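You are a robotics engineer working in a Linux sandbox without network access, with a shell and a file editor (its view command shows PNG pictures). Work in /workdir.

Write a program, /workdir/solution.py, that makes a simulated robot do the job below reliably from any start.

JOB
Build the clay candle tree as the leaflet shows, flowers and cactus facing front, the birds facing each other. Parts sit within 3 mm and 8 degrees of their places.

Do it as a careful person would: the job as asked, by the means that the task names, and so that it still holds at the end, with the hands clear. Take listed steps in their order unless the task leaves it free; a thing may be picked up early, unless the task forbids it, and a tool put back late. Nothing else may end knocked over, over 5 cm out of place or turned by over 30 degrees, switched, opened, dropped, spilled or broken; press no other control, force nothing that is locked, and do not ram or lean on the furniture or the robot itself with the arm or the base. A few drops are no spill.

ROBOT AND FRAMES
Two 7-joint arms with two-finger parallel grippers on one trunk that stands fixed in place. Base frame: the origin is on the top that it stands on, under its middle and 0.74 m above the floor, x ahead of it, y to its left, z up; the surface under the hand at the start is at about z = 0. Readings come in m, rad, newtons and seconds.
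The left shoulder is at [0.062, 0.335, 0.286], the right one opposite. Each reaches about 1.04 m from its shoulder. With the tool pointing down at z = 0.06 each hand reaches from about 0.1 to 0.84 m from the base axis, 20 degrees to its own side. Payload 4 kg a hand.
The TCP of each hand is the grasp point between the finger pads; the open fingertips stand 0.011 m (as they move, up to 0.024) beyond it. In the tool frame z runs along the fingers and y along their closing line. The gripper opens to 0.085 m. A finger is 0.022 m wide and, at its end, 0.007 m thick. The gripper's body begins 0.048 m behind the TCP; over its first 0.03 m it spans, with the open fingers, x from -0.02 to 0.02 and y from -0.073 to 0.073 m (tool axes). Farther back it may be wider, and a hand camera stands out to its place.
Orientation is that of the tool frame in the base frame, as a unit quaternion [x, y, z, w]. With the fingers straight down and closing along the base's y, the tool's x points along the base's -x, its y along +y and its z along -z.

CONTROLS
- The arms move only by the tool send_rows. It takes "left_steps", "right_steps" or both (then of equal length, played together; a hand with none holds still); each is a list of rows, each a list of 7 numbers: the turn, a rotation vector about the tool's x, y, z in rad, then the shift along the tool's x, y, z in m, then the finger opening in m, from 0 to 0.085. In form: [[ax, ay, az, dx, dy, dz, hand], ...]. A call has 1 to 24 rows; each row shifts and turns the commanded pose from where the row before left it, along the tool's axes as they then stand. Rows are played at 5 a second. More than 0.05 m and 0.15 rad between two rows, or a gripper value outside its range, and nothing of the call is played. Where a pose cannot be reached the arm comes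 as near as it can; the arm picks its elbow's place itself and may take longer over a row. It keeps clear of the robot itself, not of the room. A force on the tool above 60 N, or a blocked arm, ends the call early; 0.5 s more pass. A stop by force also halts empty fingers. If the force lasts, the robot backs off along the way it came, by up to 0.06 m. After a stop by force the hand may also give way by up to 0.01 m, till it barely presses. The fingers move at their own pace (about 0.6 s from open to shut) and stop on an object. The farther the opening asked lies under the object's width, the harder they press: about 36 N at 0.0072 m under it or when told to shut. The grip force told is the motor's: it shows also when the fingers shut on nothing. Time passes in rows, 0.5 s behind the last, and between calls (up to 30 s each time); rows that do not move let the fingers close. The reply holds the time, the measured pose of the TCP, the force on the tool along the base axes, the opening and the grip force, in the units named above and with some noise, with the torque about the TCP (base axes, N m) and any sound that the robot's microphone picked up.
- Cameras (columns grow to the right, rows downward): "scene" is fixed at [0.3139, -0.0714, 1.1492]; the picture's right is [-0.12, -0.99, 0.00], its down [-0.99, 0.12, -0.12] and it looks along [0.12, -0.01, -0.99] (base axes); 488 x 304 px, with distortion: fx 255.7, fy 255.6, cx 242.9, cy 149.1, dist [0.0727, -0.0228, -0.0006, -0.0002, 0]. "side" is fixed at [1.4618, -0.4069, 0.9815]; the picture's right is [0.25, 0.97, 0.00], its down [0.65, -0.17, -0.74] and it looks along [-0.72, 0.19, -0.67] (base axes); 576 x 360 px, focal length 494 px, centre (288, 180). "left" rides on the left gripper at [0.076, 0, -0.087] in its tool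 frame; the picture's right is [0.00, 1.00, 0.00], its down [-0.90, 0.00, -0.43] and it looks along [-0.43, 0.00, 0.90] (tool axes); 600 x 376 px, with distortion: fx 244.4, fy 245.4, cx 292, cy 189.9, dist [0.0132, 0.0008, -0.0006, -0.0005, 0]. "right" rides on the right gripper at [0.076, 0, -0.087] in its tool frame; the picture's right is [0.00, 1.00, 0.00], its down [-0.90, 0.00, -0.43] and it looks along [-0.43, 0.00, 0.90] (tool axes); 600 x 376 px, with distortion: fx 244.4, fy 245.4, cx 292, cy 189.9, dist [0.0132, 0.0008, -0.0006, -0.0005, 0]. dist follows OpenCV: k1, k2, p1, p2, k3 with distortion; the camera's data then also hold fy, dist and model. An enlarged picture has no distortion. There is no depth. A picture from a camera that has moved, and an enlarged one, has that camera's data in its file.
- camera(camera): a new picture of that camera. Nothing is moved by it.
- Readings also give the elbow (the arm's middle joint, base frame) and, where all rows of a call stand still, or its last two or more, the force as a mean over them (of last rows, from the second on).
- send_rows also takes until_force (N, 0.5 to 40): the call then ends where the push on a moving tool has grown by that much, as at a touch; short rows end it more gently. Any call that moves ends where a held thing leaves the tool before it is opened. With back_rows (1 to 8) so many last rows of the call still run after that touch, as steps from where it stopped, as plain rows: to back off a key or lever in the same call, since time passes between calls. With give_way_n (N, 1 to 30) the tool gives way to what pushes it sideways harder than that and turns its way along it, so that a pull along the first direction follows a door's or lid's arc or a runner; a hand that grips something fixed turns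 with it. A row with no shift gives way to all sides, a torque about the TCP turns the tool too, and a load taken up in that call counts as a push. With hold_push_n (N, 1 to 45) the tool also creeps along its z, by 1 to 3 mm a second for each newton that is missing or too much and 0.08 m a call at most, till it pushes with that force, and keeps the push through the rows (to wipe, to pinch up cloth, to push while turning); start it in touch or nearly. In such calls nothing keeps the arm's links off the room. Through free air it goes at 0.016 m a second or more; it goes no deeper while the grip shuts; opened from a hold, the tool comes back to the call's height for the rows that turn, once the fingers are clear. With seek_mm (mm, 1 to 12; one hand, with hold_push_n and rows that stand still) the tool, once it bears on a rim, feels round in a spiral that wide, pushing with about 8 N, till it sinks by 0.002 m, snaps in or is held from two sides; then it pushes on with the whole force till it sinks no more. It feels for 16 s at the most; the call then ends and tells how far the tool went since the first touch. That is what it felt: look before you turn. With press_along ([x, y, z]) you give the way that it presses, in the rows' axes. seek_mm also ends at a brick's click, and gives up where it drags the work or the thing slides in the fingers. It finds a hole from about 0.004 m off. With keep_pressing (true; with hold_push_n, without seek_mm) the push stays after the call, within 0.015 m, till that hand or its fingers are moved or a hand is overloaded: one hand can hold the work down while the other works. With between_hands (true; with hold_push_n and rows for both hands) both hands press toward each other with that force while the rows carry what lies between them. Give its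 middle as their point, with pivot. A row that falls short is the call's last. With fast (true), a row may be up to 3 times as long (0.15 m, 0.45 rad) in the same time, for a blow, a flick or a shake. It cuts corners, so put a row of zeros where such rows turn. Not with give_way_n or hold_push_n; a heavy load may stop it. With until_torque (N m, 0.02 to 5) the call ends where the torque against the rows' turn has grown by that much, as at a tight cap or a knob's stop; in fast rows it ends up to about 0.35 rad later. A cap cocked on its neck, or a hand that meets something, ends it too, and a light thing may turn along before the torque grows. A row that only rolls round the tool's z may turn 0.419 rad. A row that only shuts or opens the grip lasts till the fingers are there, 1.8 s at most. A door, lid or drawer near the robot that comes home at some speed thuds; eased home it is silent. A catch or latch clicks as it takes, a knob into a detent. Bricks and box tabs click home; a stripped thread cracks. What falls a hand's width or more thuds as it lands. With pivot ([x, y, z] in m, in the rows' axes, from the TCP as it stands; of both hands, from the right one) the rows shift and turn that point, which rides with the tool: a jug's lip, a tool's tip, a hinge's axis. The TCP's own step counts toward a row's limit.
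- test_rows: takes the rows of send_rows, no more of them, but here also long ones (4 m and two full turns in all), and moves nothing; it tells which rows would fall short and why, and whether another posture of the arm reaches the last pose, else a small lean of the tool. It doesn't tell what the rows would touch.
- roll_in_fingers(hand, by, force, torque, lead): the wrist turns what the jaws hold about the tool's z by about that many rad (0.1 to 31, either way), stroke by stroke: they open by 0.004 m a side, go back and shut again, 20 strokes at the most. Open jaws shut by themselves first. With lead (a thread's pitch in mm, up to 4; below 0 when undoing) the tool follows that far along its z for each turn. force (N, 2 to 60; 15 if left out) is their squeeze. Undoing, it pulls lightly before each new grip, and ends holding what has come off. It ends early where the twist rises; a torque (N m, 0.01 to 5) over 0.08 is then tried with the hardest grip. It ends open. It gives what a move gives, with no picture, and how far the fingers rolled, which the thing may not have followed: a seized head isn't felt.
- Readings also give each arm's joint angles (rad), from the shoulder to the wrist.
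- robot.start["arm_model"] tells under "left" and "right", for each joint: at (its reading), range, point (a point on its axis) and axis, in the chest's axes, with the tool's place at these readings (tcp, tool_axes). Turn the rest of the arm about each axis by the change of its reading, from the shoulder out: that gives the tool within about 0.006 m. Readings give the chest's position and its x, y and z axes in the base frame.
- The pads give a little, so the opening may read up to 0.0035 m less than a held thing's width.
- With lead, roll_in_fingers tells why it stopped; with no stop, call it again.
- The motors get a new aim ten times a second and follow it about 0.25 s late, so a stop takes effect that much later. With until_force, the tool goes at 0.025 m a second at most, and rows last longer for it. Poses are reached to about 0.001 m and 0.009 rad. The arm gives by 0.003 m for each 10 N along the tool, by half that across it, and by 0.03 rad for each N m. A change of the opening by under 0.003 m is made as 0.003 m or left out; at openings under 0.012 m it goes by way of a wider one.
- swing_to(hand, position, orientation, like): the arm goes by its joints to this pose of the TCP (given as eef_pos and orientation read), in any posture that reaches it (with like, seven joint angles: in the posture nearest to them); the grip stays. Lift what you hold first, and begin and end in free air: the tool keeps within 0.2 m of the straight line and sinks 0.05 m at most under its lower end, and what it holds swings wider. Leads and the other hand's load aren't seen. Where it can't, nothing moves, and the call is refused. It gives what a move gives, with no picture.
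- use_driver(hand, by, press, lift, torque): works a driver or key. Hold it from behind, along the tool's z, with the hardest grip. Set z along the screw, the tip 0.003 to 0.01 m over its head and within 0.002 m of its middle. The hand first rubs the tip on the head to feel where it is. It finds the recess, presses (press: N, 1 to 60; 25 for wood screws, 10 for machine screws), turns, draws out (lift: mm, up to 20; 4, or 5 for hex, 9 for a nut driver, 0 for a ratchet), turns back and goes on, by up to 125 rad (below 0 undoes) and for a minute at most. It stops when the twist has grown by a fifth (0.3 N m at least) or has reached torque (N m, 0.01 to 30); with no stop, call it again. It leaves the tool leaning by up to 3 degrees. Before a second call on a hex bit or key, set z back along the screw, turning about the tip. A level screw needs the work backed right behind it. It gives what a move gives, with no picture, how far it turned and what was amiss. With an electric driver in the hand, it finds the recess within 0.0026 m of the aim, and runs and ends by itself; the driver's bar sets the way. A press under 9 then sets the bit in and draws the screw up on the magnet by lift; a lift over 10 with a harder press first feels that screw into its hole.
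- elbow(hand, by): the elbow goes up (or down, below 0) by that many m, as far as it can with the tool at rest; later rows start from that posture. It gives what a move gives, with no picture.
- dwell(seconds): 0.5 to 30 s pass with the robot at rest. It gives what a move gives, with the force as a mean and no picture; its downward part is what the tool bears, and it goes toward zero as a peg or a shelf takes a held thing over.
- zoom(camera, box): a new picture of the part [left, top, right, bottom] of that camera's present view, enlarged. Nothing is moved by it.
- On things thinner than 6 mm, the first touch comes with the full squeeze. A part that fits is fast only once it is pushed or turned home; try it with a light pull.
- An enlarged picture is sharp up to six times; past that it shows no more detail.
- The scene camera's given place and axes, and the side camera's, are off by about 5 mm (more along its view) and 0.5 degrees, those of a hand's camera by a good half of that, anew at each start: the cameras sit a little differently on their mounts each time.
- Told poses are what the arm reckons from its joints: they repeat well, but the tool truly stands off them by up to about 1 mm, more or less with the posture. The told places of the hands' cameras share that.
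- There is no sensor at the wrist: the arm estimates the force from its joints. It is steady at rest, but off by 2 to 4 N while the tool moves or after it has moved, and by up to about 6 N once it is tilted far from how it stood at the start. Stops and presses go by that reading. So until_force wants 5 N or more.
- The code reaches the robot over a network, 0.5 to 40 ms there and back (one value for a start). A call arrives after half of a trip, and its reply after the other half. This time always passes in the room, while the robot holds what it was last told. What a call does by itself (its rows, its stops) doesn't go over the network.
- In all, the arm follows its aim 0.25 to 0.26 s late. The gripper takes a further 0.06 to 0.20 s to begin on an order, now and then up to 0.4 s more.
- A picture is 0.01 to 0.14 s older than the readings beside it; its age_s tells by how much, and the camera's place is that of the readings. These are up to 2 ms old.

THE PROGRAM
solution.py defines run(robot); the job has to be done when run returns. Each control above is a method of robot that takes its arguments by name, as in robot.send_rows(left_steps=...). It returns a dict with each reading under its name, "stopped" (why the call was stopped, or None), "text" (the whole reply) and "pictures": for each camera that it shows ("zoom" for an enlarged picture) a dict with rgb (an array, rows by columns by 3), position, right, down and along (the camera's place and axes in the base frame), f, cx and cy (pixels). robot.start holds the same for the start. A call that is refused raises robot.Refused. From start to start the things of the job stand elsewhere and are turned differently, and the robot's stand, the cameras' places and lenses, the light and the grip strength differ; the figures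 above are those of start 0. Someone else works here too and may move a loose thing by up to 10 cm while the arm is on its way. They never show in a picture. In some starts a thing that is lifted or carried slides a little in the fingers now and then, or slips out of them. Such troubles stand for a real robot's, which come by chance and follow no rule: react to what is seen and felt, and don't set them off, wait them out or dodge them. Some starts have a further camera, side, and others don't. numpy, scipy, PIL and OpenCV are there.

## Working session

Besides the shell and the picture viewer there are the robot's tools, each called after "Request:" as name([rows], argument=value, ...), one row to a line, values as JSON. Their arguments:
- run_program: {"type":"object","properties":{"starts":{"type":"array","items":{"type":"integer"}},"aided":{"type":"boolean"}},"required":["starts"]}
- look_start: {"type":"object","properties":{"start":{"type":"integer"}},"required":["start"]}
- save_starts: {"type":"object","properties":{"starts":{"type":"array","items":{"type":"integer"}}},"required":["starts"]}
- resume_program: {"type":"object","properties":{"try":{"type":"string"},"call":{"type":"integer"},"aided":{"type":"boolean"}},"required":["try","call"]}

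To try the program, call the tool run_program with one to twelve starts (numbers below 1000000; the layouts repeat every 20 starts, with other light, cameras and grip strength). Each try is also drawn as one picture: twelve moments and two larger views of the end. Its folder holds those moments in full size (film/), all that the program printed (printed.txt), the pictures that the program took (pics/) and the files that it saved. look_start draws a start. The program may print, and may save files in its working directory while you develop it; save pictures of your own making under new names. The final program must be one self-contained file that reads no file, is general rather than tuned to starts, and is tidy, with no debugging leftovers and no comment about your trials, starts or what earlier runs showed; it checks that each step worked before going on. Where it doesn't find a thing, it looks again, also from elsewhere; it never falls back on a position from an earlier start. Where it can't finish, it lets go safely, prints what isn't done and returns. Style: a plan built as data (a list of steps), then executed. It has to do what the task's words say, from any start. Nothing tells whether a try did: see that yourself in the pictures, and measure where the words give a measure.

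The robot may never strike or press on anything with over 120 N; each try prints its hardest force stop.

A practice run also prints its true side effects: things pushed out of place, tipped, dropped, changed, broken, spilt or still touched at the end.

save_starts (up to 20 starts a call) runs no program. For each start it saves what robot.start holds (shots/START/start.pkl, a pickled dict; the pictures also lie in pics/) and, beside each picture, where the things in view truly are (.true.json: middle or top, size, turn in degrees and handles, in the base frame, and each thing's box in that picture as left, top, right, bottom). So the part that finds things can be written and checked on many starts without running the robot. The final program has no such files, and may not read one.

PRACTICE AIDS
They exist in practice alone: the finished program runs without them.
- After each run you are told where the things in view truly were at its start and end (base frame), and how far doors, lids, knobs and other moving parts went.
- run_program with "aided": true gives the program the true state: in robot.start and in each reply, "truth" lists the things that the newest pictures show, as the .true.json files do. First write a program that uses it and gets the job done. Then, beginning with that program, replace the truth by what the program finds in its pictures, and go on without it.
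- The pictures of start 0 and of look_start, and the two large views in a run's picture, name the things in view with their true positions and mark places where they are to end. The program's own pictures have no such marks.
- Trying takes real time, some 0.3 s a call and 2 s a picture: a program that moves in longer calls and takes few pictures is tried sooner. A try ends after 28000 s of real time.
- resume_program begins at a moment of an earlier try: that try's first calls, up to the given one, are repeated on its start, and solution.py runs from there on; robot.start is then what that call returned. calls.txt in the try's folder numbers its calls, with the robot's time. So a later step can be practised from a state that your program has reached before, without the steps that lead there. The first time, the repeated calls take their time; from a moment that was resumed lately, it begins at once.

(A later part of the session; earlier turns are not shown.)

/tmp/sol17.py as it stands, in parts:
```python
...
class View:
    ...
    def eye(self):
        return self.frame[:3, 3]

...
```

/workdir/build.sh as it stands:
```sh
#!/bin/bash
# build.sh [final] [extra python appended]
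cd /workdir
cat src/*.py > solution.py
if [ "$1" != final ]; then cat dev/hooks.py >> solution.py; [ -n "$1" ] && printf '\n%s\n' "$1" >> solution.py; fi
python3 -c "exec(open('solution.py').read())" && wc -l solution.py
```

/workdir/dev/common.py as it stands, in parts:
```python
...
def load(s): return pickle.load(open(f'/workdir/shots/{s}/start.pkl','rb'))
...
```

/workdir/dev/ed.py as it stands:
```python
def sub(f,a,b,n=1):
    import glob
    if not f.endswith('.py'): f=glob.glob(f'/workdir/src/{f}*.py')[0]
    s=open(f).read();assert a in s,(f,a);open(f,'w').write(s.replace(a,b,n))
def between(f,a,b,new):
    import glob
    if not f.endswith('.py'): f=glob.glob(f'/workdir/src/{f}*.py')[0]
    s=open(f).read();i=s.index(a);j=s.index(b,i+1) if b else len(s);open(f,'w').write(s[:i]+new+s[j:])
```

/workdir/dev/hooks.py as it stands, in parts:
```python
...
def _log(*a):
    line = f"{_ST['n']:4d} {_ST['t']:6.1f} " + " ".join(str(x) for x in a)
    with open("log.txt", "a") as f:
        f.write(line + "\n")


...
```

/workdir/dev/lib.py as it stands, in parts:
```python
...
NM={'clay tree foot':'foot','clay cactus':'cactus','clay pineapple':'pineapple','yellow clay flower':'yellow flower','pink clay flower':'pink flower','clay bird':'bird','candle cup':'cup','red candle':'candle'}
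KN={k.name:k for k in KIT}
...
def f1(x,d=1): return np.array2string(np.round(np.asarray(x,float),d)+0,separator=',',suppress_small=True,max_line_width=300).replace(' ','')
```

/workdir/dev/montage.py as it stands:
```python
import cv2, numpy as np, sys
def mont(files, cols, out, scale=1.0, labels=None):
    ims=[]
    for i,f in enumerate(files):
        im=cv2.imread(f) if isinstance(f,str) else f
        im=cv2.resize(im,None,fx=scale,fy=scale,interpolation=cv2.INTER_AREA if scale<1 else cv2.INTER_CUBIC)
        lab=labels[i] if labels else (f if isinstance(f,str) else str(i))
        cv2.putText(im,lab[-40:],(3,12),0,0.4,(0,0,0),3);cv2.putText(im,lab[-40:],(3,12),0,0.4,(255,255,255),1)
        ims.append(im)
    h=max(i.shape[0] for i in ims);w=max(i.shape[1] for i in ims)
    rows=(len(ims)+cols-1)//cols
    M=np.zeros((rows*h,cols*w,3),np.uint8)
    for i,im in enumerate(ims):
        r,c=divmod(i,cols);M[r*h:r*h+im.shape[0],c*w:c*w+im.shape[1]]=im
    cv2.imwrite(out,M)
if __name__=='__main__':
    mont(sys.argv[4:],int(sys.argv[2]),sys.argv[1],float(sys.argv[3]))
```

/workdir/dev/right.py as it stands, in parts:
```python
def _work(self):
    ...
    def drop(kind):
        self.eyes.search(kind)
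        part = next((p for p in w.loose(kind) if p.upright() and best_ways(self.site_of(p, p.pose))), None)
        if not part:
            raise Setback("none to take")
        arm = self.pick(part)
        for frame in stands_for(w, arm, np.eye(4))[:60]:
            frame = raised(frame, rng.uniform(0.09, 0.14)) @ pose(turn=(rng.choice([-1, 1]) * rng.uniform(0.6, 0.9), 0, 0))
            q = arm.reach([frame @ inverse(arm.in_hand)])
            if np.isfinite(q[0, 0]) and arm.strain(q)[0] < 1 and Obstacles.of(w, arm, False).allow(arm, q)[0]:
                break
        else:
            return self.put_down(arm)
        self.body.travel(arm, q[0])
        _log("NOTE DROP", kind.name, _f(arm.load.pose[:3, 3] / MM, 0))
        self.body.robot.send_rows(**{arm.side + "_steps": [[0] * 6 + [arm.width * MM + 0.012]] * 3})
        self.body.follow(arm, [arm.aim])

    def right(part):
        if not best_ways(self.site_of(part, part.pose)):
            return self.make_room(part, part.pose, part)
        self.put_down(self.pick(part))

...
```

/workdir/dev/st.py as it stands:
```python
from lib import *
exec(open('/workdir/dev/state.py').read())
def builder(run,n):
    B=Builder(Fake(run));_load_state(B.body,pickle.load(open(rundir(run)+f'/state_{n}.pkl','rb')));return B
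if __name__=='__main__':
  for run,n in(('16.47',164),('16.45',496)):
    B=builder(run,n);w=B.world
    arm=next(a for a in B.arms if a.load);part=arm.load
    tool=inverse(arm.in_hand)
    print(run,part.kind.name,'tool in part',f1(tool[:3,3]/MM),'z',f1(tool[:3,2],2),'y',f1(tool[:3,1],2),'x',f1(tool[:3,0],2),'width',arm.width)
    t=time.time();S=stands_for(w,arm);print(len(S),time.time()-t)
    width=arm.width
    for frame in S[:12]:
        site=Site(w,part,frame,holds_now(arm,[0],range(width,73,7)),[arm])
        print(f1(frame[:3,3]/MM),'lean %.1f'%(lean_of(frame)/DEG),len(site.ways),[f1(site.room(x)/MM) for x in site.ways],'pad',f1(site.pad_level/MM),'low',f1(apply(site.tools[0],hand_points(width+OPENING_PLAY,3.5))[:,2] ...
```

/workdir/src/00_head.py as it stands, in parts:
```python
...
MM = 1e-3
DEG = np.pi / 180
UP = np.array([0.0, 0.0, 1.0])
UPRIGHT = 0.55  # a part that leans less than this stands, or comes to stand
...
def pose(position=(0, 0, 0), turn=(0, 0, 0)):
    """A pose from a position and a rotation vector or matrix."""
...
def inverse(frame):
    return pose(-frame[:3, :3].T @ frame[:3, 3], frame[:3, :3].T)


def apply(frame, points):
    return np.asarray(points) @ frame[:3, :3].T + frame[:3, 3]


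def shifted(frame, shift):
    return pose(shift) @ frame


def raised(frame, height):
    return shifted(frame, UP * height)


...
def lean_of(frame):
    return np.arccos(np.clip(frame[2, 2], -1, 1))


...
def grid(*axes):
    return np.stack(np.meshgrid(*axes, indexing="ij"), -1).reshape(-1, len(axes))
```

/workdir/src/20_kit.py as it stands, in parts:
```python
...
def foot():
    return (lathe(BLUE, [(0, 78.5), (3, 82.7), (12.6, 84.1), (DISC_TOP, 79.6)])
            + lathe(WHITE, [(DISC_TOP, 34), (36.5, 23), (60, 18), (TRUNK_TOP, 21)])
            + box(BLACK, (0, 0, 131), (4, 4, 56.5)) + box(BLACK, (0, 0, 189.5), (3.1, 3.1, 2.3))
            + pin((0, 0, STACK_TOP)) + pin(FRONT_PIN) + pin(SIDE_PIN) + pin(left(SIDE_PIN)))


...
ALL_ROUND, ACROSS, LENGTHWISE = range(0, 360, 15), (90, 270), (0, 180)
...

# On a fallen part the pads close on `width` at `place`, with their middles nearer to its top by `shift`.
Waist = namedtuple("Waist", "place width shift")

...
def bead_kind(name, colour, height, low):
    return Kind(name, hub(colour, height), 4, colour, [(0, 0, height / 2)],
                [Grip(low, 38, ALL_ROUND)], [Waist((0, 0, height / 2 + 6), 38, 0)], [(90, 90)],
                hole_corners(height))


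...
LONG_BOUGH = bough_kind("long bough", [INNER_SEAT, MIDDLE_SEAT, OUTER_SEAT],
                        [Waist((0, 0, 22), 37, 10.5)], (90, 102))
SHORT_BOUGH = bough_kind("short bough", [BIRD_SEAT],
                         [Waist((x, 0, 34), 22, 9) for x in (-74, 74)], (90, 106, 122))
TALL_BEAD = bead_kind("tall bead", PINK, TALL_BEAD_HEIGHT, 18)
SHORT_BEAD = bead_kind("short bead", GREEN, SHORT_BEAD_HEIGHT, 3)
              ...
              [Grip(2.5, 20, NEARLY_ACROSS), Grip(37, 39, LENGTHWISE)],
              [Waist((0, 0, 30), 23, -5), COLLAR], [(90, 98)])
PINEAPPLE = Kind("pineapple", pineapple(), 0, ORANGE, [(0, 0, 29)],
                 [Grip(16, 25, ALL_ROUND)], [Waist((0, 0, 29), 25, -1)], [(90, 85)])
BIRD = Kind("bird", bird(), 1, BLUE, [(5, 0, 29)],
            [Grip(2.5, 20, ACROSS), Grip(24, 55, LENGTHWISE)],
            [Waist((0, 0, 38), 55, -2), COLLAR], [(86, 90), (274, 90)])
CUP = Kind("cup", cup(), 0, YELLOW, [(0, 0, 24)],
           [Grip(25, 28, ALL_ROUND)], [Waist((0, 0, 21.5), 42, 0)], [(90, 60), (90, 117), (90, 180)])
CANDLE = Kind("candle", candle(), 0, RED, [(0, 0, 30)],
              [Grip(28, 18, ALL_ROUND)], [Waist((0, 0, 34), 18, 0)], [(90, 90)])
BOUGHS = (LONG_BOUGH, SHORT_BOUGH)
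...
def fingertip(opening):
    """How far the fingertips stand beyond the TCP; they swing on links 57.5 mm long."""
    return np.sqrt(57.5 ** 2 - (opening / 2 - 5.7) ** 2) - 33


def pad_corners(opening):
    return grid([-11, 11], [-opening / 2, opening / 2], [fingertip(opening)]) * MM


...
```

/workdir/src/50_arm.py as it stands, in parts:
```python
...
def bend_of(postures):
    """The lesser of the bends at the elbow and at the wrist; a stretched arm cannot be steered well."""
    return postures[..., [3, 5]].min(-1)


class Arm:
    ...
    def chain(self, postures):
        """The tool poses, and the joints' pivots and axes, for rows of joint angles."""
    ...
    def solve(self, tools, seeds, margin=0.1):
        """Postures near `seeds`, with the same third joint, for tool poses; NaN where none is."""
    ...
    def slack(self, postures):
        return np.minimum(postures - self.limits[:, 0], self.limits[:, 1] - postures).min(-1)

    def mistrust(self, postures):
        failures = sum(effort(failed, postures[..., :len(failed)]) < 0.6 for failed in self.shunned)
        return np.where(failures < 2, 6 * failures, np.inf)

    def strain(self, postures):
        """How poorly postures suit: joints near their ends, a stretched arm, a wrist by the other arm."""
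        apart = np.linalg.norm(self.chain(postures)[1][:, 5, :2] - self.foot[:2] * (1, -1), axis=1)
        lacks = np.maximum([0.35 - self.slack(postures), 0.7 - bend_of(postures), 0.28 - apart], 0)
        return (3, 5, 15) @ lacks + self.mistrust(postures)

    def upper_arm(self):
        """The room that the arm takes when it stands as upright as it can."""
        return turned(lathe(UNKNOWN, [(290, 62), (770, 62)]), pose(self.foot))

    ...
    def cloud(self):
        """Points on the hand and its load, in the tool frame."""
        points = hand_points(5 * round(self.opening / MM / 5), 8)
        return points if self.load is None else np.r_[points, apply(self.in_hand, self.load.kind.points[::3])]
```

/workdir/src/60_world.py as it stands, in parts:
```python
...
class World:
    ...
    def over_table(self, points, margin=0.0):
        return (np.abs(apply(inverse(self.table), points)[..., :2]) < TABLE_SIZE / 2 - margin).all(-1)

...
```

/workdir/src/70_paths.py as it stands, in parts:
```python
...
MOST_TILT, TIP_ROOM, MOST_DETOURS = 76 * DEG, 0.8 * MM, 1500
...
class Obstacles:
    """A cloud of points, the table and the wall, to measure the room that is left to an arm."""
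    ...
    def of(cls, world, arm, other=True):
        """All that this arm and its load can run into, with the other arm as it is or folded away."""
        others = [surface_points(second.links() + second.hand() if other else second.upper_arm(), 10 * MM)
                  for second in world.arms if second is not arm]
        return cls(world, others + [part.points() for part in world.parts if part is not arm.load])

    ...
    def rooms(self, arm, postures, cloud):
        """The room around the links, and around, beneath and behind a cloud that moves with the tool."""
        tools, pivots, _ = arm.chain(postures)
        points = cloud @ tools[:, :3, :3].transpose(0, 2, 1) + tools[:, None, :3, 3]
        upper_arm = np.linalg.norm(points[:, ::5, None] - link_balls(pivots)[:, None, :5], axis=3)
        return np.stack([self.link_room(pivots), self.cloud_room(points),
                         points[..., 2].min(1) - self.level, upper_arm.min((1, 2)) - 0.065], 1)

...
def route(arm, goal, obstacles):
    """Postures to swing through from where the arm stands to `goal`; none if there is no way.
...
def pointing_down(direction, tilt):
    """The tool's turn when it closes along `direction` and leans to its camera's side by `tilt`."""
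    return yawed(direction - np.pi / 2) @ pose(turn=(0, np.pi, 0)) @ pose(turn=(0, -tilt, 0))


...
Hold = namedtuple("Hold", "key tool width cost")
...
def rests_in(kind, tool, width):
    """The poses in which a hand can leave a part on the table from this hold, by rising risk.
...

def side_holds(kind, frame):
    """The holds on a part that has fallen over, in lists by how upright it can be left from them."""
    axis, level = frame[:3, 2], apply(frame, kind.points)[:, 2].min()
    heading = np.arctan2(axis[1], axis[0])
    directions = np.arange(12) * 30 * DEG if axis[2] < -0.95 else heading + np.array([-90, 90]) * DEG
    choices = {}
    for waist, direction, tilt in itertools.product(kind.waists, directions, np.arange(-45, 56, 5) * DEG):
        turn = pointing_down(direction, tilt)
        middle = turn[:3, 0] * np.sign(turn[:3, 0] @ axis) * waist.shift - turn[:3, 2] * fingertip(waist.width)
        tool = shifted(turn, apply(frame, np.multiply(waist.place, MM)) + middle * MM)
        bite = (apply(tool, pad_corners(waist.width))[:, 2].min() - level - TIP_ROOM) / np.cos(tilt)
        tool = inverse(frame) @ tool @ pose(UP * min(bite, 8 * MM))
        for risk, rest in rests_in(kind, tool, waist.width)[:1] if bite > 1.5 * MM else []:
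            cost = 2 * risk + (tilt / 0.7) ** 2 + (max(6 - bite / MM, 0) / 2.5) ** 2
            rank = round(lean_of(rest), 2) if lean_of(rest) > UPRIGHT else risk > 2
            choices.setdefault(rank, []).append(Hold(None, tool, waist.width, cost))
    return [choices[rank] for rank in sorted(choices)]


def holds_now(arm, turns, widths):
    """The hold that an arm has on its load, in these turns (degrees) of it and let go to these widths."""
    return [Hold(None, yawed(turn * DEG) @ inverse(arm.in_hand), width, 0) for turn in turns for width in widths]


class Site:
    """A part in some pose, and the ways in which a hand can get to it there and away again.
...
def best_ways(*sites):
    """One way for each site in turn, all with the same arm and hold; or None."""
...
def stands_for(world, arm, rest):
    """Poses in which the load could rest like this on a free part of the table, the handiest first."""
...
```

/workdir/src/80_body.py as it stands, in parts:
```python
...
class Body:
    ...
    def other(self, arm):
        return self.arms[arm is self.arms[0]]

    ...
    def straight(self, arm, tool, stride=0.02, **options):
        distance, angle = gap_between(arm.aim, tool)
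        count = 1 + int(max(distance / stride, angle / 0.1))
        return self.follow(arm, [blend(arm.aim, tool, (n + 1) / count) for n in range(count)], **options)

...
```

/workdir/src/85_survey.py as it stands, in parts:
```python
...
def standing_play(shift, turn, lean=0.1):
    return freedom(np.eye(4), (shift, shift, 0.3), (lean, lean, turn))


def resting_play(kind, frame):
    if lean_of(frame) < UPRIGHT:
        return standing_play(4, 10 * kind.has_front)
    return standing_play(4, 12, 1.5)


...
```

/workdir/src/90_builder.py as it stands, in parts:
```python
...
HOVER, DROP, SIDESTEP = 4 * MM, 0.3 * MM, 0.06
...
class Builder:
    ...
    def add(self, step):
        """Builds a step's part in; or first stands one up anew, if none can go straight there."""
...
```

```bash
cd /workdir/dev; cat > t33.py <<'EOF'
from lib import *
C={}
for r in sorted(glob.glob('/workdir/runs/01[6-9]_*')+glob.glob('/workdir/runs/02*')):
    seen=set();prev=None
    for name,kw,rep in pickle.load(open(r+'/replies.pkl','rb')):
        if isinstance(rep,str) or not rep.get('truth'): continue
        now={(t['name'],tuple(t['centre']),t['tilt']) for t in rep['truth']}
        for t in now&(prev or set()):
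            if t[2]>20 and 0<t[1][2]<.03: seen.add((t[0],round(t[1][0]*20),round(t[1][1]*20),round(t[1][2]*1000),t[2]))
        prev=now
    for t in seen: C.setdefault(t[0],Counter())[(t[4],t[3])]+=1
for k,c in C.items():
    kind=KN[NM.get(k,k)]
    print(k,' '.join(f'{a}/z{z}x{n}' for (a,z),n in sorted(c.items())),'| model',*['%.0f/z%.1f'%(lean_of(f)/DEG,apply(f,UP*kind.height/2)[2]/MM) for f in kind.falls])
EOF
../py t33.py
```

```text
candle cup 60/z17x1 179/z18x1 180/z18x1 | model 60/z16.8 117/z20.2 180/z18.0
long bough 90/z19x2 132/z12x1 141/z10x1 | model 90/z18.8 102/z17.2
yellow clay flower 78/z15x1 94/z9x1 96/z9x1 97/z9x1 98/z8x3 99/z8x13 | model 99/z8.0
short bough 90/z19x1 128/z16x2 | model 90/z18.8 106/z17.6 122/z15.0
tall bead 90/z19x3 | model 90/z18.8
clay pineapple 85/z11x4 86/z11x1 | model 85/z12.1
pink clay flower 98/z8x1 99/z8x11 | model 99/z8.0
clay bird 93/z9x3 93/z10x4 94/z10x1 | model 90/z10.5 90/z10.5
clay cactus 100/z7x8 | model 98/z7.3
short bead 90/z19x1 180/z11x1 | model 90/z18.8
```

```bash
cd /workdir/dev; cat > /tmp/p.py <<'EOF'
from ed import *
sub('20','''# On a fallen part the pads close on `width` at `place`, with their middles nearer to its top by `shift`.
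Waist = namedtuple("Waist", "place width shift")''','''# On a fallen part the pads close on `width` at `place`, with their middles nearer to its top by `shift`,
# at one of `angles` to the way that it fell (degrees).
Waist = namedtuple("Waist", "place width shift angles", defaults=[0, ACROSS])''')
sub('20','[Waist((0, 0, 22), 37, 10.5)], (90, 102))','[Waist((0, 0, 24), 37, 9.5)], (90, 114))')
sub('20','''[Waist((x, 0, 34), 22, 9) for x in (-74, 74)], (90, 106, 122))''','''[Waist((x, 0, 34), 22, 9) for x in (-74, 74)]
                         + [Waist((x, 0, 15), 18, 0, LENGTHWISE) for x in (-36, 36)], (90, 127.5))''')
sub('20','COLLAR], [(90, 98)]','COLLAR], [(90, 100)]')
sub('20','[(86, 90), (274, 90)]','[(86, 93), (274, 93)]')
sub('20','Waist((0, 0, height / 2 + 6), 38, 0)','Waist((0, 0, height / 2 + 6), 38)')
sub('20','Waist((0, 0, 21.5), 42, 0)','Waist((0, 0, 21.5), 42)')
sub('20','Waist((0, 0, 34), 18, 0)','Waist((0, 0, 34), 18)')
sub('20','Waist((0, 0, 29), 25, -1)','Waist((0, 0, 29), 25)')
between('70','def side_holds(','def holds_now(','''def side_holds(kind, frame):
    """The holds on a part that has fallen over, in lists by how upright it can be left from them."""
    axis, choices = frame[:3, 2], {}
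    for waist in kind.waists:
        angles = ALL_ROUND[::2] if axis[2] < -0.95 else waist.angles
        for angle, tilt in grid(angles, [0] if angles is LENGTHWISE else range(-45, 56, 5)) * DEG:
            turn = pointing_down(np.arctan2(axis[1], axis[0]) + angle, tilt)
            aside = turn[:3, 0] * np.sign(turn[:3, 0] @ axis) * waist.shift
            tool = shifted(turn, apply(frame, np.multiply(waist.place, MM))
                           + (aside - turn[:3, 2] * fingertip(waist.width)) * MM)
            bite = (apply(tool, pad_corners(waist.width))[:, 2].min() - TIP_ROOM) / np.cos(tilt)
            tool = inverse(frame) @ tool @ pose(UP * min(bite, 6 * MM))
            for risk, rest in rests_in(kind, tool, waist.width)[:1] if bite > 1.5 * MM else []:
                cost = 2 * risk + (tilt / 0.7) ** 2 + (max(6 - bite / MM, 0) / 2.5) ** 2
                rank = round(lean_of(rest), 2) if lean_of(rest) > UPRIGHT else risk > 2
                choices.setdefault(rank, []).append(Hold(None, tool, waist.width, cost))
    return [choices[rank] for rank in sorted(choices)]


''')
sub('85','standing_play(4, 12, 1.5)','standing_play(4, 12, 0.7)')
EOF
../py /tmp/p.py; ../py t30.py "long bough" "short bough" cactus bird; cat > /tmp/t.py <<'EOF'
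from st import *
for run,n in(('18.3',427),):
    B=builder(run,n);w=B.world
    arm=next(a for a in B.arms if a.load);part=arm.load;o=B.body.other(arm)
    print(arm.side,f1(arm.joints,2),f1(arm.tool[:3,3]/MM,0),f1(arm.tool[:3,2],2),'other',f1(o.joints,2),f1(o.tool[:3,3]/MM,0),[f1(s,2) for s in arm.shunned])
    arm.shunned=[]
    tool=inverse(arm.in_hand);R=rests_in(part.kind,tool,arm.width);S=stands_for(w,arm,R[0][1])
    holds=holds_now(arm,[0],range(arm.width,73,7))
    for frame in S[:3]:
        ways=best_ways(Site(w,part,frame,holds,[arm]));g=ways[0].posture
        for other in(False,True):
            ob=Obstacles.of(w,arm,other);t=time.time()
            print(f1(frame[:3,3]/MM,0),f1(g,2),f1(ob.rooms(arm,np.array([arm.joints,g]),arm.cloud())/MM,0).replace('\n',''),len(route(arm,g,ob)),'%.1f'%(time.time()-t))
EOF
cp /tmp/t.py t34.py; ../py t34.py; grep -h "no free way" ../runs/018*/log.txt | wc -l; grep -l "no free way" ../runs/018*/log.txt
```

```text
cactus | L100 | 9/12: room5.8 tilt30 w23.4 x3..7 bite5.9 -> lean2 drop0.0 slant68 | 10/10: room6.3 tilt15 w23.4 x3..7 bite6.6 -> lean12 drop1.8 slant73 | 42/42: room6.7 tilt0 w19.7 x-9..4 bite9.5 -> lean100 drop0.0 slant0
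long bough | L90 | 17/19: room4.6 tilt10 w37.6 x-11..-10 bite7.4 -> lean8 drop0.0 slant72 | 2/2: room4.6 tilt10 w37.6 x10..11 bite7.4 -> lean24 drop0.0 slant56 | 13/21: room4.7 tilt0 w37.6 x11..11 bite8.1 -> lean90 drop0.0 slant0
long bough | L114 | 2/8: room3.0 tilt45 w37.6 x-11..-10 bite3.5 -> lean4 drop0.0 slant65 | 2/4: room2.6 tilt20 w37.6 x-11..-11 bite8.2 -> lean20 drop0.0 slant74 | 10/24: room3.6 tilt5 w37.6 x10..11 bite8.5 -> lean90 drop0.0 slant19
short bough | L90 | 30/40: room3.7 tilt25 w21.8 x7..11 bite8.1 -> lean4 drop0.0 slant61 | 4/4: room4.4 tilt5 w21.8 x7..11 bite7.7 -> lean24 drop0.0 slant61 | 24/44: room5.2 tilt0 w21.9 x10..11 bite7.1 -> lean90 drop0.0 slant0
short bough | L128 | 4/44: room5.6 tilt0 w20.8 x10..11 bite5.6 -> lean90 drop0.0 slant38 | none
bird | L93 | 13/19: room5.5 tilt35 w55.2 x-2..-1 bite7.4 -> lean3 drop0.0 slant55 | 2/11: room5.4 tilt20 w55.2 x-3..-2 bite8.8 -> lean17 drop0.0 slant56 | 31/40: room5.5 tilt0 w55.2 x-3..-2 bite8.6 -> lean93 drop0.0 slant0
bird | L93 | 13/19: room5.3 tilt35 w55.2 x-3..-3 bite3.2 -> lean3 drop0.0 slant55 | 9/11: room5.3 tilt20 w55.2 x-3..-3 bite4.2 -> lean17 drop0.0 slant56 | 40/40: room5.4 tilt0 w55.2 x-2..-2 bite4.0 -> lean93 drop0.0 slant0
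right [0.96,1.08,-0.06,0.96,-0.26,1.63,2.64] [259.,137.,89.] [-0.52,-0.25,-0.82] other [-1.78,0.45,0.04,1.2,-0.02,1.5,0.36] [-51.,811.,330.] ['[2.37,0.74,0.,2.27]', '[2.41,0.9,0.,1.65]']
[54.,-161.,2.] [2.37,0.74,0.,2.27,0.47,0.94,0.08] [[32.,30.,-10.,206.],[32.,30.,-22.,134.]] 0 15.6
[54.,-161.,2.] [2.37,0.74,0.,2.27,0.47,0.94,0.08] [[32.,30.,-10.,206.],[32.,30.,-22.,134.]] 0 15.6
4
../runs/018_start3/log.txt
../runs/018_start7/log.txtTraceback (most recent call last):
  File "/workdir/dev/t34.py", line 10, in <module>
    ways=best_ways(Site(w,part,frame,holds,[arm]));g=ways[0].posture
                                                     ~~~~^^^
TypeError: 'NoneType' object is not subscriptable
```

```bash
cd /workdir/dev; cat >> t34.py <<'EOF'
EOF
cat > /tmp/t.py <<'EOF'
from st import *
B=builder('18.3',427);w=B.world
arm=next(a for a in B.arms if a.load);g=np.array([2.37,0.74,0.,2.27,0.47,0.94,0.08])
ob=Obstacles.of(w,arm,False)
Q=np.linspace(arm.joints,g,12);T=arm.chain(Q)[0]
for q,t,r in zip(Q,T,ob.rooms(arm,Q,arm.cloud())): print(f1(t[:3,3]/MM,0),f1(t[:3,2],2),f1(r/MM,0))
print(arm.limits.round(2).tolist())
for h in(.04,.09,.16,.25):
    Q2=arm.solve(pose(UP*h)@T[[0,-1]],Q[[0,-1]]);print(h,f1(Q2,2).replace('\n',''),f1(ob.rooms(arm,np.nan_to_num(Q2),arm.cloud())/MM,0).replace('\n',''))
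EOF
PYTHONPATH=. ../py /tmp/t.py
```

```text
Traceback (most recent call last):
  File "/tmp/t.py", line 1, in <module>
    from st import *
  File "/workdir/dev/st.py", line 1, in <module>
    from lib import *
  File "/workdir/dev/lib.py", line 3, in <module>
    from common import loadpic,load,truth
  File "/workdir/dev/common.py", line 1, in <module>
    import numpy as np, cv2, pickle, json, glob
ModuleNotFoundError: No module named 'cv2'
```

```bash
cd /workdir/dev; cp /tmp/t.py t34.py; ../py t34.py
```

```text
[260.,137.,89.] [-0.52,-0.25,-0.82] [32.,30.,-10.,206.]
[205.,124.,74.] [-0.43,-0.36,-0.83] [32.,27.,-25.,213.]
[156.,103.,63.] [-0.32,-0.46,-0.83] [32.,0.,-37.,224.]
[115.,76.,54.] [-0.2,-0.54,-0.82] [11.,4.,-47.,229.]
[82.,45.,49.] [-0.06,-0.59,-0.81] [-23.,2.,-54.,226.]
[58.,11.,46.] [0.08,-0.6,-0.79] [0.,1.,-57.,226.]
[41.,-23.,46.] [0.22,-0.59,-0.77] [27.,0.,-57.,222.]
[31.,-56.,48.] [0.36,-0.55,-0.75] [-21.,0.,-54.,211.]
[27.,-87.,52.] [0.48,-0.48,-0.73] [-50.,1.,-49.,198.]
[29.,-115.,58.] [0.58,-0.4,-0.71] [-35.,1.,-42.,180.]
[36.,-140.,66.] [0.66,-0.29,-0.7] [1.,15.,-33.,158.]
[46.,-161.,75.] [0.71,-0.18,-0.68] [32.,30.,-22.,134.]
[[-3.05, 3.05], [-2.2, 2.2], [-3.05, 3.05], [0.03, 2.53], [-3.05, 3.05], [-2.04, 2.04], [-3.05, 3.05]]
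0.04 [[0.96,1.03,-0.06,0.93,-0.26,1.7,2.61],[2.37,0.62,0.,2.26,0.43,1.06,0.15]] [[32.,30.,30.,196.],[39.,30.,18.,128.]]
0.09 [[0.96,0.98,-0.06,0.87,-0.27,1.81,2.58],[2.37,0.47,0.,2.23,0.4,1.22,0.22]] [[32.,30.,80.,181.],[41.,30.,68.,120.]]
0.16 [[nan,nan,nan,nan,nan,nan,nan],[2.37,0.3,0.,2.15,0.38,1.45,0.32]] [[48.,30.,1012.,359.],[47.,30.,138.,94.]]
0.25 [[nan,nan,nan,nan,nan,nan,nan],[2.37,0.14,0.,1.99,0.38,1.75,0.44]] [[48.,30.,1012.,359.],[34.,30.,228.,73.]]
```

```bash
cd /workdir/dev; cat > /tmp/p.py <<'EOF'
from ed import *
between('50','    def strain(','    def upper_arm(','''    def strain(self, postures):
        """How poorly postures suit: joints near their ends, a stretched arm, a wrist by the other arm or the mast."""
        wrists = self.chain(postures)[1][:, 5, :2]
        lacks = [0.35 - self.slack(postures), 0.7 - bend_of(postures),
                 0.28 - np.linalg.norm(wrists - self.foot[:2] * (1, -1), axis=1),
                 0.28 - np.linalg.norm(wrists - (-0.15, 0), axis=1)]
        return (3, 5, 15, 15) @ np.maximum(lacks, 0) + self.mistrust(postures)

''')
sub('/workdir/dev/right.py','''        for frame in stands_for(w, arm, np.eye(4))[:60]:
            frame = raised(frame, rng.uniform(0.09, 0.14))''','''        for frame in [f for f in stands_for(w, arm, np.eye(4)) if w.over_table(f[:3, 3], 0.17)][:80]:
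            frame = raised(frame, rng.uniform(0.1, 0.115))''')
sub('/workdir/dev/right.py','''        _log("NOTE DROP"''','''        self.body.straight(arm, raised(arm.aim, rng.uniform(0.025, 0.06) - apply(arm.tool, arm.cloud())[:, 2].min()))
        arm.clear_height = 0.14
        _log("NOTE DROP"''')
EOF
../py /tmp/p.py; cd ..; cat > dev/res.sh <<'EOF'
#!/bin/bash
for d in /workdir/runs/0$1_start*; do echo "== ${d##*start}: $(grep -E "RESULT|Error" $d/log.txt | sed 's/clay //g;s/RESULT //' | awk '{$2="";print}' | sed 's/ | lying:$//;s/  / /' | tr '\n' ';')"; done
EOF
chmod +x dev/res.sh; ./build.sh "_KINDS, _NK = (), 11
$(cat dev/right.py)"
```

```text
2609 solution.py
```

Request:
run_program(starts=[21,22,23,24,26,27], aided=true)

```text
start 21: the program ran to its end; ended at 415 s after 229 calls; force stops 0; side effects: tree cactus is still touched; picture: runs/019_start21/film.png
truly, at the start (base frame, m): clay tree foot middle [0.355, -0.216, 0.103], turned 118.0 degrees; long bough middle [0.476, -0.009, 0.028], turned 139.0 degrees; tall bead middle [0.468, -0.426, 0.021], turned 76.0 degrees; short bough middle [0.662, -0.224, 0.025], turned 126.0 degrees; short bead middle [0.146, -0.166, 0.011], turned 161.0 degrees; clay cactus middle [0.314, 0.124, 0.029], turned 81.0 degrees; clay pineapple middle [0.292, 0.028, 0.027], turned -127.0 degrees; clay pineapple middle [0.212, 0.229, 0.027], turned 153.0 degrees; yellow clay flower middle [0.578, -0.295, 0.025], turned 141.0 degrees; yellow clay flower middle [0.16, -0.008, 0.025], turned -73.0 degrees; pink clay flower middle [0.508, -0.301, 0.025], turned 165.0 degrees; pink clay flower middle [0.24, -0.058, 0.025], turned 163.0 degrees; clay bird middle [0.631, -0.334, 0.023],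 turned 142.0 degrees; clay bird middle [0.135, 0.061, 0.023], turned 107.0 degrees; candle cup middle [0.43, -0.077, 0.018], turned 42.0 degrees; candle cup middle [0.311, -0.029, 0.018], turned 54.0 degrees
truly, at the end (base frame, m): clay tree foot middle [0.355, -0.216, 0.103], turned 118.0 degrees; long bough middle [0.596, -0.517, 0.028], turned -67.0 degrees; tall bead middle [0.473, -0.421, 0.021], turned 79.0 degrees; short bough middle [0.662, -0.224, 0.025], turned 126.0 degrees; short bead middle [0.543, -0.086, 0.011], turned -135.0 degrees; clay cactus middle [0.324, 0.058, 0.073], turned 176.0 degrees; clay pineapple middle [0.437, 0.022, 0.027], turned -111.0 degrees; clay pineapple middle [0.212, 0.229, 0.027], turned 153.0 degrees; yellow clay flower middle [0.578, -0.295, 0.025], turned 141.0 degrees; yellow clay flower middle [0.16, -0.008, 0.025], turned -73.0 degrees; pink clay flower middle [0.508, -0.301, 0.025], turned 165.0 degrees; pink clay flower middle [0.24, -0.058, 0.025], turned 163.0 degrees; clay bird middle [0.584, -0.438, 0.017], turned 162.0 degrees; clay bird middle [0.135, 0.061, 0.023], turned 107.0 degrees; candle cup middle [0.43, -0.077, 0.018], turned 42.0 degrees; candle cup middle [0.311, -0.029, 0.018], turned 54.0 degrees

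start 22: the program ran to its end; ended at 725 s after 382 calls; force stops 0; side effects: none; picture: runs/019_start22/film.png
truly, at the start (base frame, m): clay tree foot middle [0.299, -0.157, 0.103], turned -83.0 degrees; long bough middle [0.459, -0.088, 0.028], turned 138.0 degrees; tall bead middle [0.498, -0.242, 0.021], turned -145.0 degrees; short bough middle [0.749, -0.297, 0.025], turned 177.0 degrees; short bead middle [0.151, 0.277, 0.011], turned -14.0 degrees; clay cactus middle [0.328, 0.07, 0.029], turned 107.0 degrees; clay pineapple middle [0.115, 0.046, 0.027], turned -18.0 degrees; clay pineapple middle [0.023, 0.1, 0.027], turned -146.0 degrees; yellow clay flower middle [0.587, -0.238, 0.025], turned 135.0 degrees; yellow clay flower middle [0.08, -0.035, 0.025], turned 166.0 degrees; pink clay flower middle [0.416, -0.268, 0.025], turned 166.0 degrees; pink clay flower middle [0.287, 0.045, 0.025], turned 142.0 degrees; clay bird middle [0.591, -0.324, 0.023], turned 118.0 degrees; clay bird middle [0.196, 0.142, 0.023], turned 129.0 degrees; candle cup middle [0.386, -0.356, 0.018], turned -63.0 degrees; candle cup middle [0.113, -0.235, 0.018], turned -180.0 degrees
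truly, at the end (base frame, m):

start 23: the program ran to its end; ended at 1136 s after 582 calls; force stops 0; side effects: none; picture: runs/019_start23/film.png
truly, at the start (base frame, m): clay tree foot middle [0.299, -0.182, 0.103], turned 133.0 degrees; long bough middle [0.46, -0.034, 0.028], turned 143.0 degrees; tall bead middle [0.425, -0.249, 0.021], turned -118.0 degrees; short bough middle [0.691, -0.216, 0.025], turned 146.0 degrees; short bead middle [0.225, 0.241, 0.011], turned 114.0 degrees; clay cactus middle [0.226, 0.156, 0.029], turned 121.0 degrees; clay pineapple middle [0.164, 0.215, 0.027], turned -162.0 degrees; clay pineapple middle [0.407, -0.114, 0.027], turned -56.0 degrees; yellow clay flower middle [0.627, -0.256, 0.025], turned -110.0 degrees; yellow clay flower middle [0.093, -0.026, 0.025], turned 138.0 degrees; pink clay flower middle [0.432, -0.383, 0.025], turned 164.0 degrees; pink clay flower middle [0.13, 0.028, 0.025], turned 135.0 degrees; clay bird middle [0.651, -0.349, 0.023], turned 143.0 degrees; clay bird middle [0.159, 0.092, 0.023], turned 136.0 degrees; candle cup middle [0.723, -0.438, 0.018], turned -25.0 degrees; candle cup middle [0.163, -0.056, 0.018], turned 50.0 degrees
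truly, at the end (base frame, m): clay tree foot middle [0.299, -0.182, 0.103], turned 133.0 degrees; long bough middle [0.644, -0.383, 0.028], turned 36.0 degrees; tall bead middle [0.124, -0.148, 0.021], turned 2.0 degrees; short bough middle [0.552, -0.295, 0.025], turned 36.0 degrees; short bead middle [0.656, -0.539, 0.011], turned 124.0 degrees; clay cactus middle [0.582, -0.358, 0.029], turned 125.0 degrees; clay pineapple middle [0.164, 0.215, 0.027], turned -162.0 degrees; clay pineapple middle [0.405, 0.062, 0.027], turned -159.0 degrees; yellow clay flower middle [0.265, -0.008, 0.025], turned -65.0 degrees; yellow clay flower middle [0.093, -0.026, 0.025], turned 138.0 degrees; pink clay flower middle [0.555, -0.219, 0.025], turned 95.0 degrees; pink clay flower middle [0.13, 0.028, 0.025], turned 135.0 degrees; clay bird middle [0.479, -0.149, 0.023], turned -145.0 degrees; clay bird middle [0.159, 0.092, 0.023], turned 136.0 degrees; candle cup middle [0.723, -0.438, 0.018], turned -25.0 degrees; candle cup middle [0.372, -0.044, 0.018], turned -7.0 degrees

start 24: the program ran to its end; ended at 1067 s after 532 calls; force stops 0; side effects: none; picture: runs/019_start24/film.png
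truly, at the start (base frame, m): clay tree foot middle [0.336, -0.274, 0.103], turned 137.0 degrees; long bough middle [0.48, -0.108, 0.028], turned 131.0 degrees; tall bead middle [0.442, -0.197, 0.021], turned 163.0 degrees; short bough middle [0.694, -0.326, 0.025], turned 110.0 degrees; short bead middle [0.211, 0.116, 0.011], turned 112.0 degrees; clay cactus middle [0.287, 0.079, 0.029], turned -101.0 degrees; clay pineapple middle [0.347, 0.096, 0.027], turned -108.0 degrees; clay pineapple middle [0.014, 0.17, 0.027], turned -79.0 degrees; yellow clay flower middle [0.518, -0.299, 0.025], turned 143.0 degrees; yellow clay flower middle [0.152, -0.198, 0.025], turned 137.0 degrees; pink clay flower middle [0.521, -0.387, 0.025], turned 79.0 degrees; pink clay flower middle [0.181, -0.081, 0.025], turned 141.0 degrees; clay bird middle [0.649, -0.424, 0.023], turned 115.0 degrees; clay bird middle [0.172, 0.034, 0.023], turned 120.0 degrees; candle cup middle [0.619, -0.672, 0.018], turned -70.0 degrees; candle cup middle [0.317, -0.09, 0.018], turned 142.0 degrees
truly, at the end (base frame, m): clay tree foot middle [0.336, -0.274, 0.103], turned 137.0 degrees; long bough middle [0.55, -0.153, 0.028], turned 135.0 degrees; tall bead middle [0.187, 0.007, 0.021], turned -1.0 degrees; short bough middle [0.553, -0.499, 0.025], turned -7.0 degrees; short bead middle [0.197, -0.086, 0.011], turned 146.0 degrees; clay cactus middle [0.122, 0.123, 0.029], turned -84.0 degrees; clay pineapple middle [0.09, -0.123, 0.027], turned -176.0 degrees; clay pineapple middle [0.014, 0.17, 0.027], turned -79.0 degrees; yellow clay flower middle [0.765, -0.504, 0.025], turned -65.0 degrees; yellow clay flower middle [0.152, -0.198, 0.025], turned 137.0 degrees; pink clay flower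 middle [0.521, -0.387, 0.025], turned 79.0 degrees; pink clay flower middle [0.337, 0.056, 0.025], turned -64.0 degrees; clay bird middle [0.649, -0.424, 0.023], turned 115.0 degrees; clay bird middle [0.835, -0.435, 0.023], turned 16.0 degrees; candle cup middle [0.619, -0.672, 0.018], turned -70.0 degrees; candle cup middle [0.317, -0.09, 0.018], turned 142.0 degrees

start 26: the program ran to its end; ended at 1296 s after 605 calls; force stops 0; side effects: none; picture: runs/019_start26/film.png
truly, at the start (base frame, m): clay tree foot middle [0.3, -0.102, 0.103], turned 39.0 degrees; long bough middle [0.49, 0.018, 0.028], turned 131.0 degrees; tall bead middle [0.393, -0.267, 0.021], turned -64.0 degrees; short bough middle [0.727, -0.302, 0.025], turned 131.0 degrees; short bead middle [0.054, 0.216, 0.011], turned 179.0 degrees; clay cactus middle [0.131, 0.114, 0.029], turned 168.0 degrees; clay pineapple middle [0.222, 0.272, 0.027], turned 18.0 degrees; clay pineapple middle [0.121, 0.269, 0.027], turned 152.0 degrees; yellow clay flower middle [0.622, -0.24, 0.025], turned 139.0 degrees; yellow clay flower middle [0.095, -0.07, 0.025], turned 47.0 degrees; pink clay flower middle [0.583, -0.195, 0.025], turned 123.0 degrees; pink clay flower middle [0.19, -0.005, 0.025], turned 118.0 degrees; clay bird middle [0.551, -0.4, 0.023], turned 157.0 degrees; clay bird middle [0.088, 0.053, 0.023], turned 170.0 degrees; candle cup middle [0.457, -0.193, 0.018], turned -29.0 degrees; candle cup middle [0.236, 0.186, 0.018], turned 160.0 degrees
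truly, at the end (base frame, m): clay tree foot middle [0.3, -0.102, 0.103], turned 39.0 degrees; long bough middle [0.627, -0.476, 0.028], turned 114.0 degrees; tall bead middle [0.825, -0.437, 0.021], turned 145.0 degrees; short bough middle [0.523, -0.337, 0.025], turned -106.0 degrees; short bead middle [0.547, -0.078, 0.011], turned 94.0 degrees; clay cactus middle [0.305, 0.175, 0.029], turned -106.0 degrees; clay pineapple middle [0.722, -0.258, 0.027], turned -7.0 degrees; clay pineapple middle [0.121, 0.269, 0.027], turned 152.0 degrees; yellow clay flower middle [0.622, -0.24, 0.025], turned 139.0 degrees; yellow clay flower middle [0.061, -0.09, 0.015], turned -34.0 degrees; pink clay flower middle [0.408, 0.066, 0.025], turned 134.0 degrees; pink clay flower middle [0.19, -0.005, 0.025], turned 118.0 degrees; clay bird middle [0.551, -0.4, 0.023], turned 157.0 degrees; clay bird middle [0.321, -0.292, 0.01], turned -134.0 degrees; candle cup middle [0.404, -0.248, 0.021], turned 19.0 degrees; candle cup middle [0.236, 0.186, 0.018], turned 160.0 degrees

start 27: the program ran to its end; ended at 1097 s after 538 calls; force stops 0; side effects: none; picture: runs/019_start27/film.png
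truly, at the start (base frame, m): clay tree foot middle [0.343, -0.217, 0.103], turned -41.0 degrees; long bough middle [0.475, -0.062, 0.028], turned 143.0 degrees; tall bead middle [0.199, -0.129, 0.021], turned -144.0 degrees; short bough middle [0.664, -0.251, 0.025], turned 132.0 degrees; short bead middle [0.134, -0.029, 0.011], turned 50.0 degrees; clay cactus middle [0.26, 0.116, 0.029], turned 110.0 degrees; clay pineapple middle [0.057, 0.067, 0.027], turned 60.0 degrees; clay pineapple middle [0.311, 0.072, 0.027], turned 117.0 degrees; yellow clay flower middle [0.538, -0.229, 0.025], turned 160.0 degrees; yellow clay flower middle [0.215, 0.017, 0.025], turned 117.0 degrees; pink clay flower middle [0.555, -0.323, 0.025], turned 102.0 degrees; pink clay flower middle [0.203, -0.042, 0.025], turned 123.0 degrees; clay bird middle [0.545, -0.414, 0.023], turned 155.0 degrees; clay bird middle [0.18, 0.127, 0.023], turned 69.0 degrees; candle cup middle [0.455, -0.351, 0.018], turned -70.0 degrees; candle cup middle [0.275, -0.087, 0.018], turned 67.0 degrees
truly, at the end (base frame, m): clay tree foot middle [0.343, -0.217, 0.103], turned -41.0 degrees; long bough middle [0.512, -0.055, 0.028], turned 135.0 degrees; tall bead middle [0.371, -0.411, 0.021], turned -38.0 degrees; short bough middle [0.49, -0.559, 0.025], turned 115.0 degrees; short bead middle [0.513, -0.196, 0.011], turned 155.0 degrees; clay cactus middle [0.336, 0.121, 0.029], turned 175.0 degrees; clay pineapple middle [0.057, 0.067, 0.027], turned 60.0 degrees; clay pineapple middle [0.301, 0.017, 0.027], turned -105.0 degrees; yellow clay flower middle [0.689, -0.586, 0.025], turned 175.0 degrees; yellow clay flower middle [0.215, 0.017, 0.025], turned 117.0 degrees; pink clay flower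 middle [0.555, -0.323, 0.025], turned 102.0 degrees; pink clay flower middle [-0.124, -0.196, 0.025], turned -64.0 degrees; clay bird middle [0.523, -0.412, 0.023], turned 140.0 degrees; clay bird middle [0.18, 0.127, 0.023], turned 69.0 degrees; candle cup middle [0.455, -0.351, 0.018], turned -70.0 degrees; candle cup middle [0.23, 0.228, 0.018], turned 125.0 degrees
```

```bash
cd /workdir; wc -l src/*.py; ls runs | tail -20; cat dev/res.sh; cat dev/gr.py | head -40
```

```text
    98 src/00_head.py
    77 src/10_solids.py
   259 src/20_kit.py
   224 src/30_view.py
   182 src/40_measure.py
   129 src/50_arm.py
   293 src/60_world.py
   324 src/70_paths.py
   185 src/80_body.py
   247 src/85_survey.py
   320 src/90_builder.py
  2338 total
017_start61
017_start62
017_start63
017_start64
017_start66
017_start67
017_start68
017_start70
018_start1
018_start2
018_start3
018_start4
018_start6
018_start7
019_start21
019_start22
019_start23
019_start24
019_start26
019_start27
#!/bin/bash
for d in /workdir/runs/0$1_start*; do echo "== ${d##*start}: $(grep -E "RESULT|Error" $d/log.txt | sed 's/clay //g;s/RESULT //' | awk '{$2="";print}' | sed 's/ | lying:$//;s/  / /' | tr '\n' ';')"; done
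"""gr.py run kind: closings on fallen parts, and what came of them"""
import sys,glob,re
for r in sorted(glob.glob(f'/workdir/runs/{int(sys.argv[1]):03d}_start*')):
    L=open(r+'/log.txt').read().split('\n');k=sys.argv[2];last='';out=[];on=False
    for i,l in enumerate(L):
        w=l.split()
        if ' fit ' in l: last=l
        if re.search(r'grip . 0 ->',l) and float(w[6])>.008 and f'fit {k} ' in last:
            n=L[i+1];best=max((x for x in L[max(i-25,0):i] if f'fit {k} ' in x and x.split()[0]==last.split()[0]),key=lambda x:x.split('agree ')[1][:4])
            if float(best.split('lean ')[1])<30 and not(' fit ' in n and float(n.split('lean ')[1])>30): on=False;continue
            on=True;out.append(f"{w[0]}:w{float(w[6])*1000:.1f}"+(' a'+n.split('agree ')[1].split(' at')[0].replace('moved ','') if ' fit ' in n else ''))
        elif on and 'in hand' in l: out.append('h'+l.split('in hand ')[1].split(' true')[0].replace('change ','')+l.split('alike')[1])
        elif on and 'EVENT' in l and k.split()[-1] in l: out.append('E'+l.split('tilt ')[1])
        elif on and ('SETBACK' in l or 'STOPPED' in l): out.append('!'+' '.join(w[3:8]));on='STOPPED' in l
    if out: print('==',r.split('start')[1],*out[:int(sys.argv[3]) if sys.argv[3:] else 14])
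```

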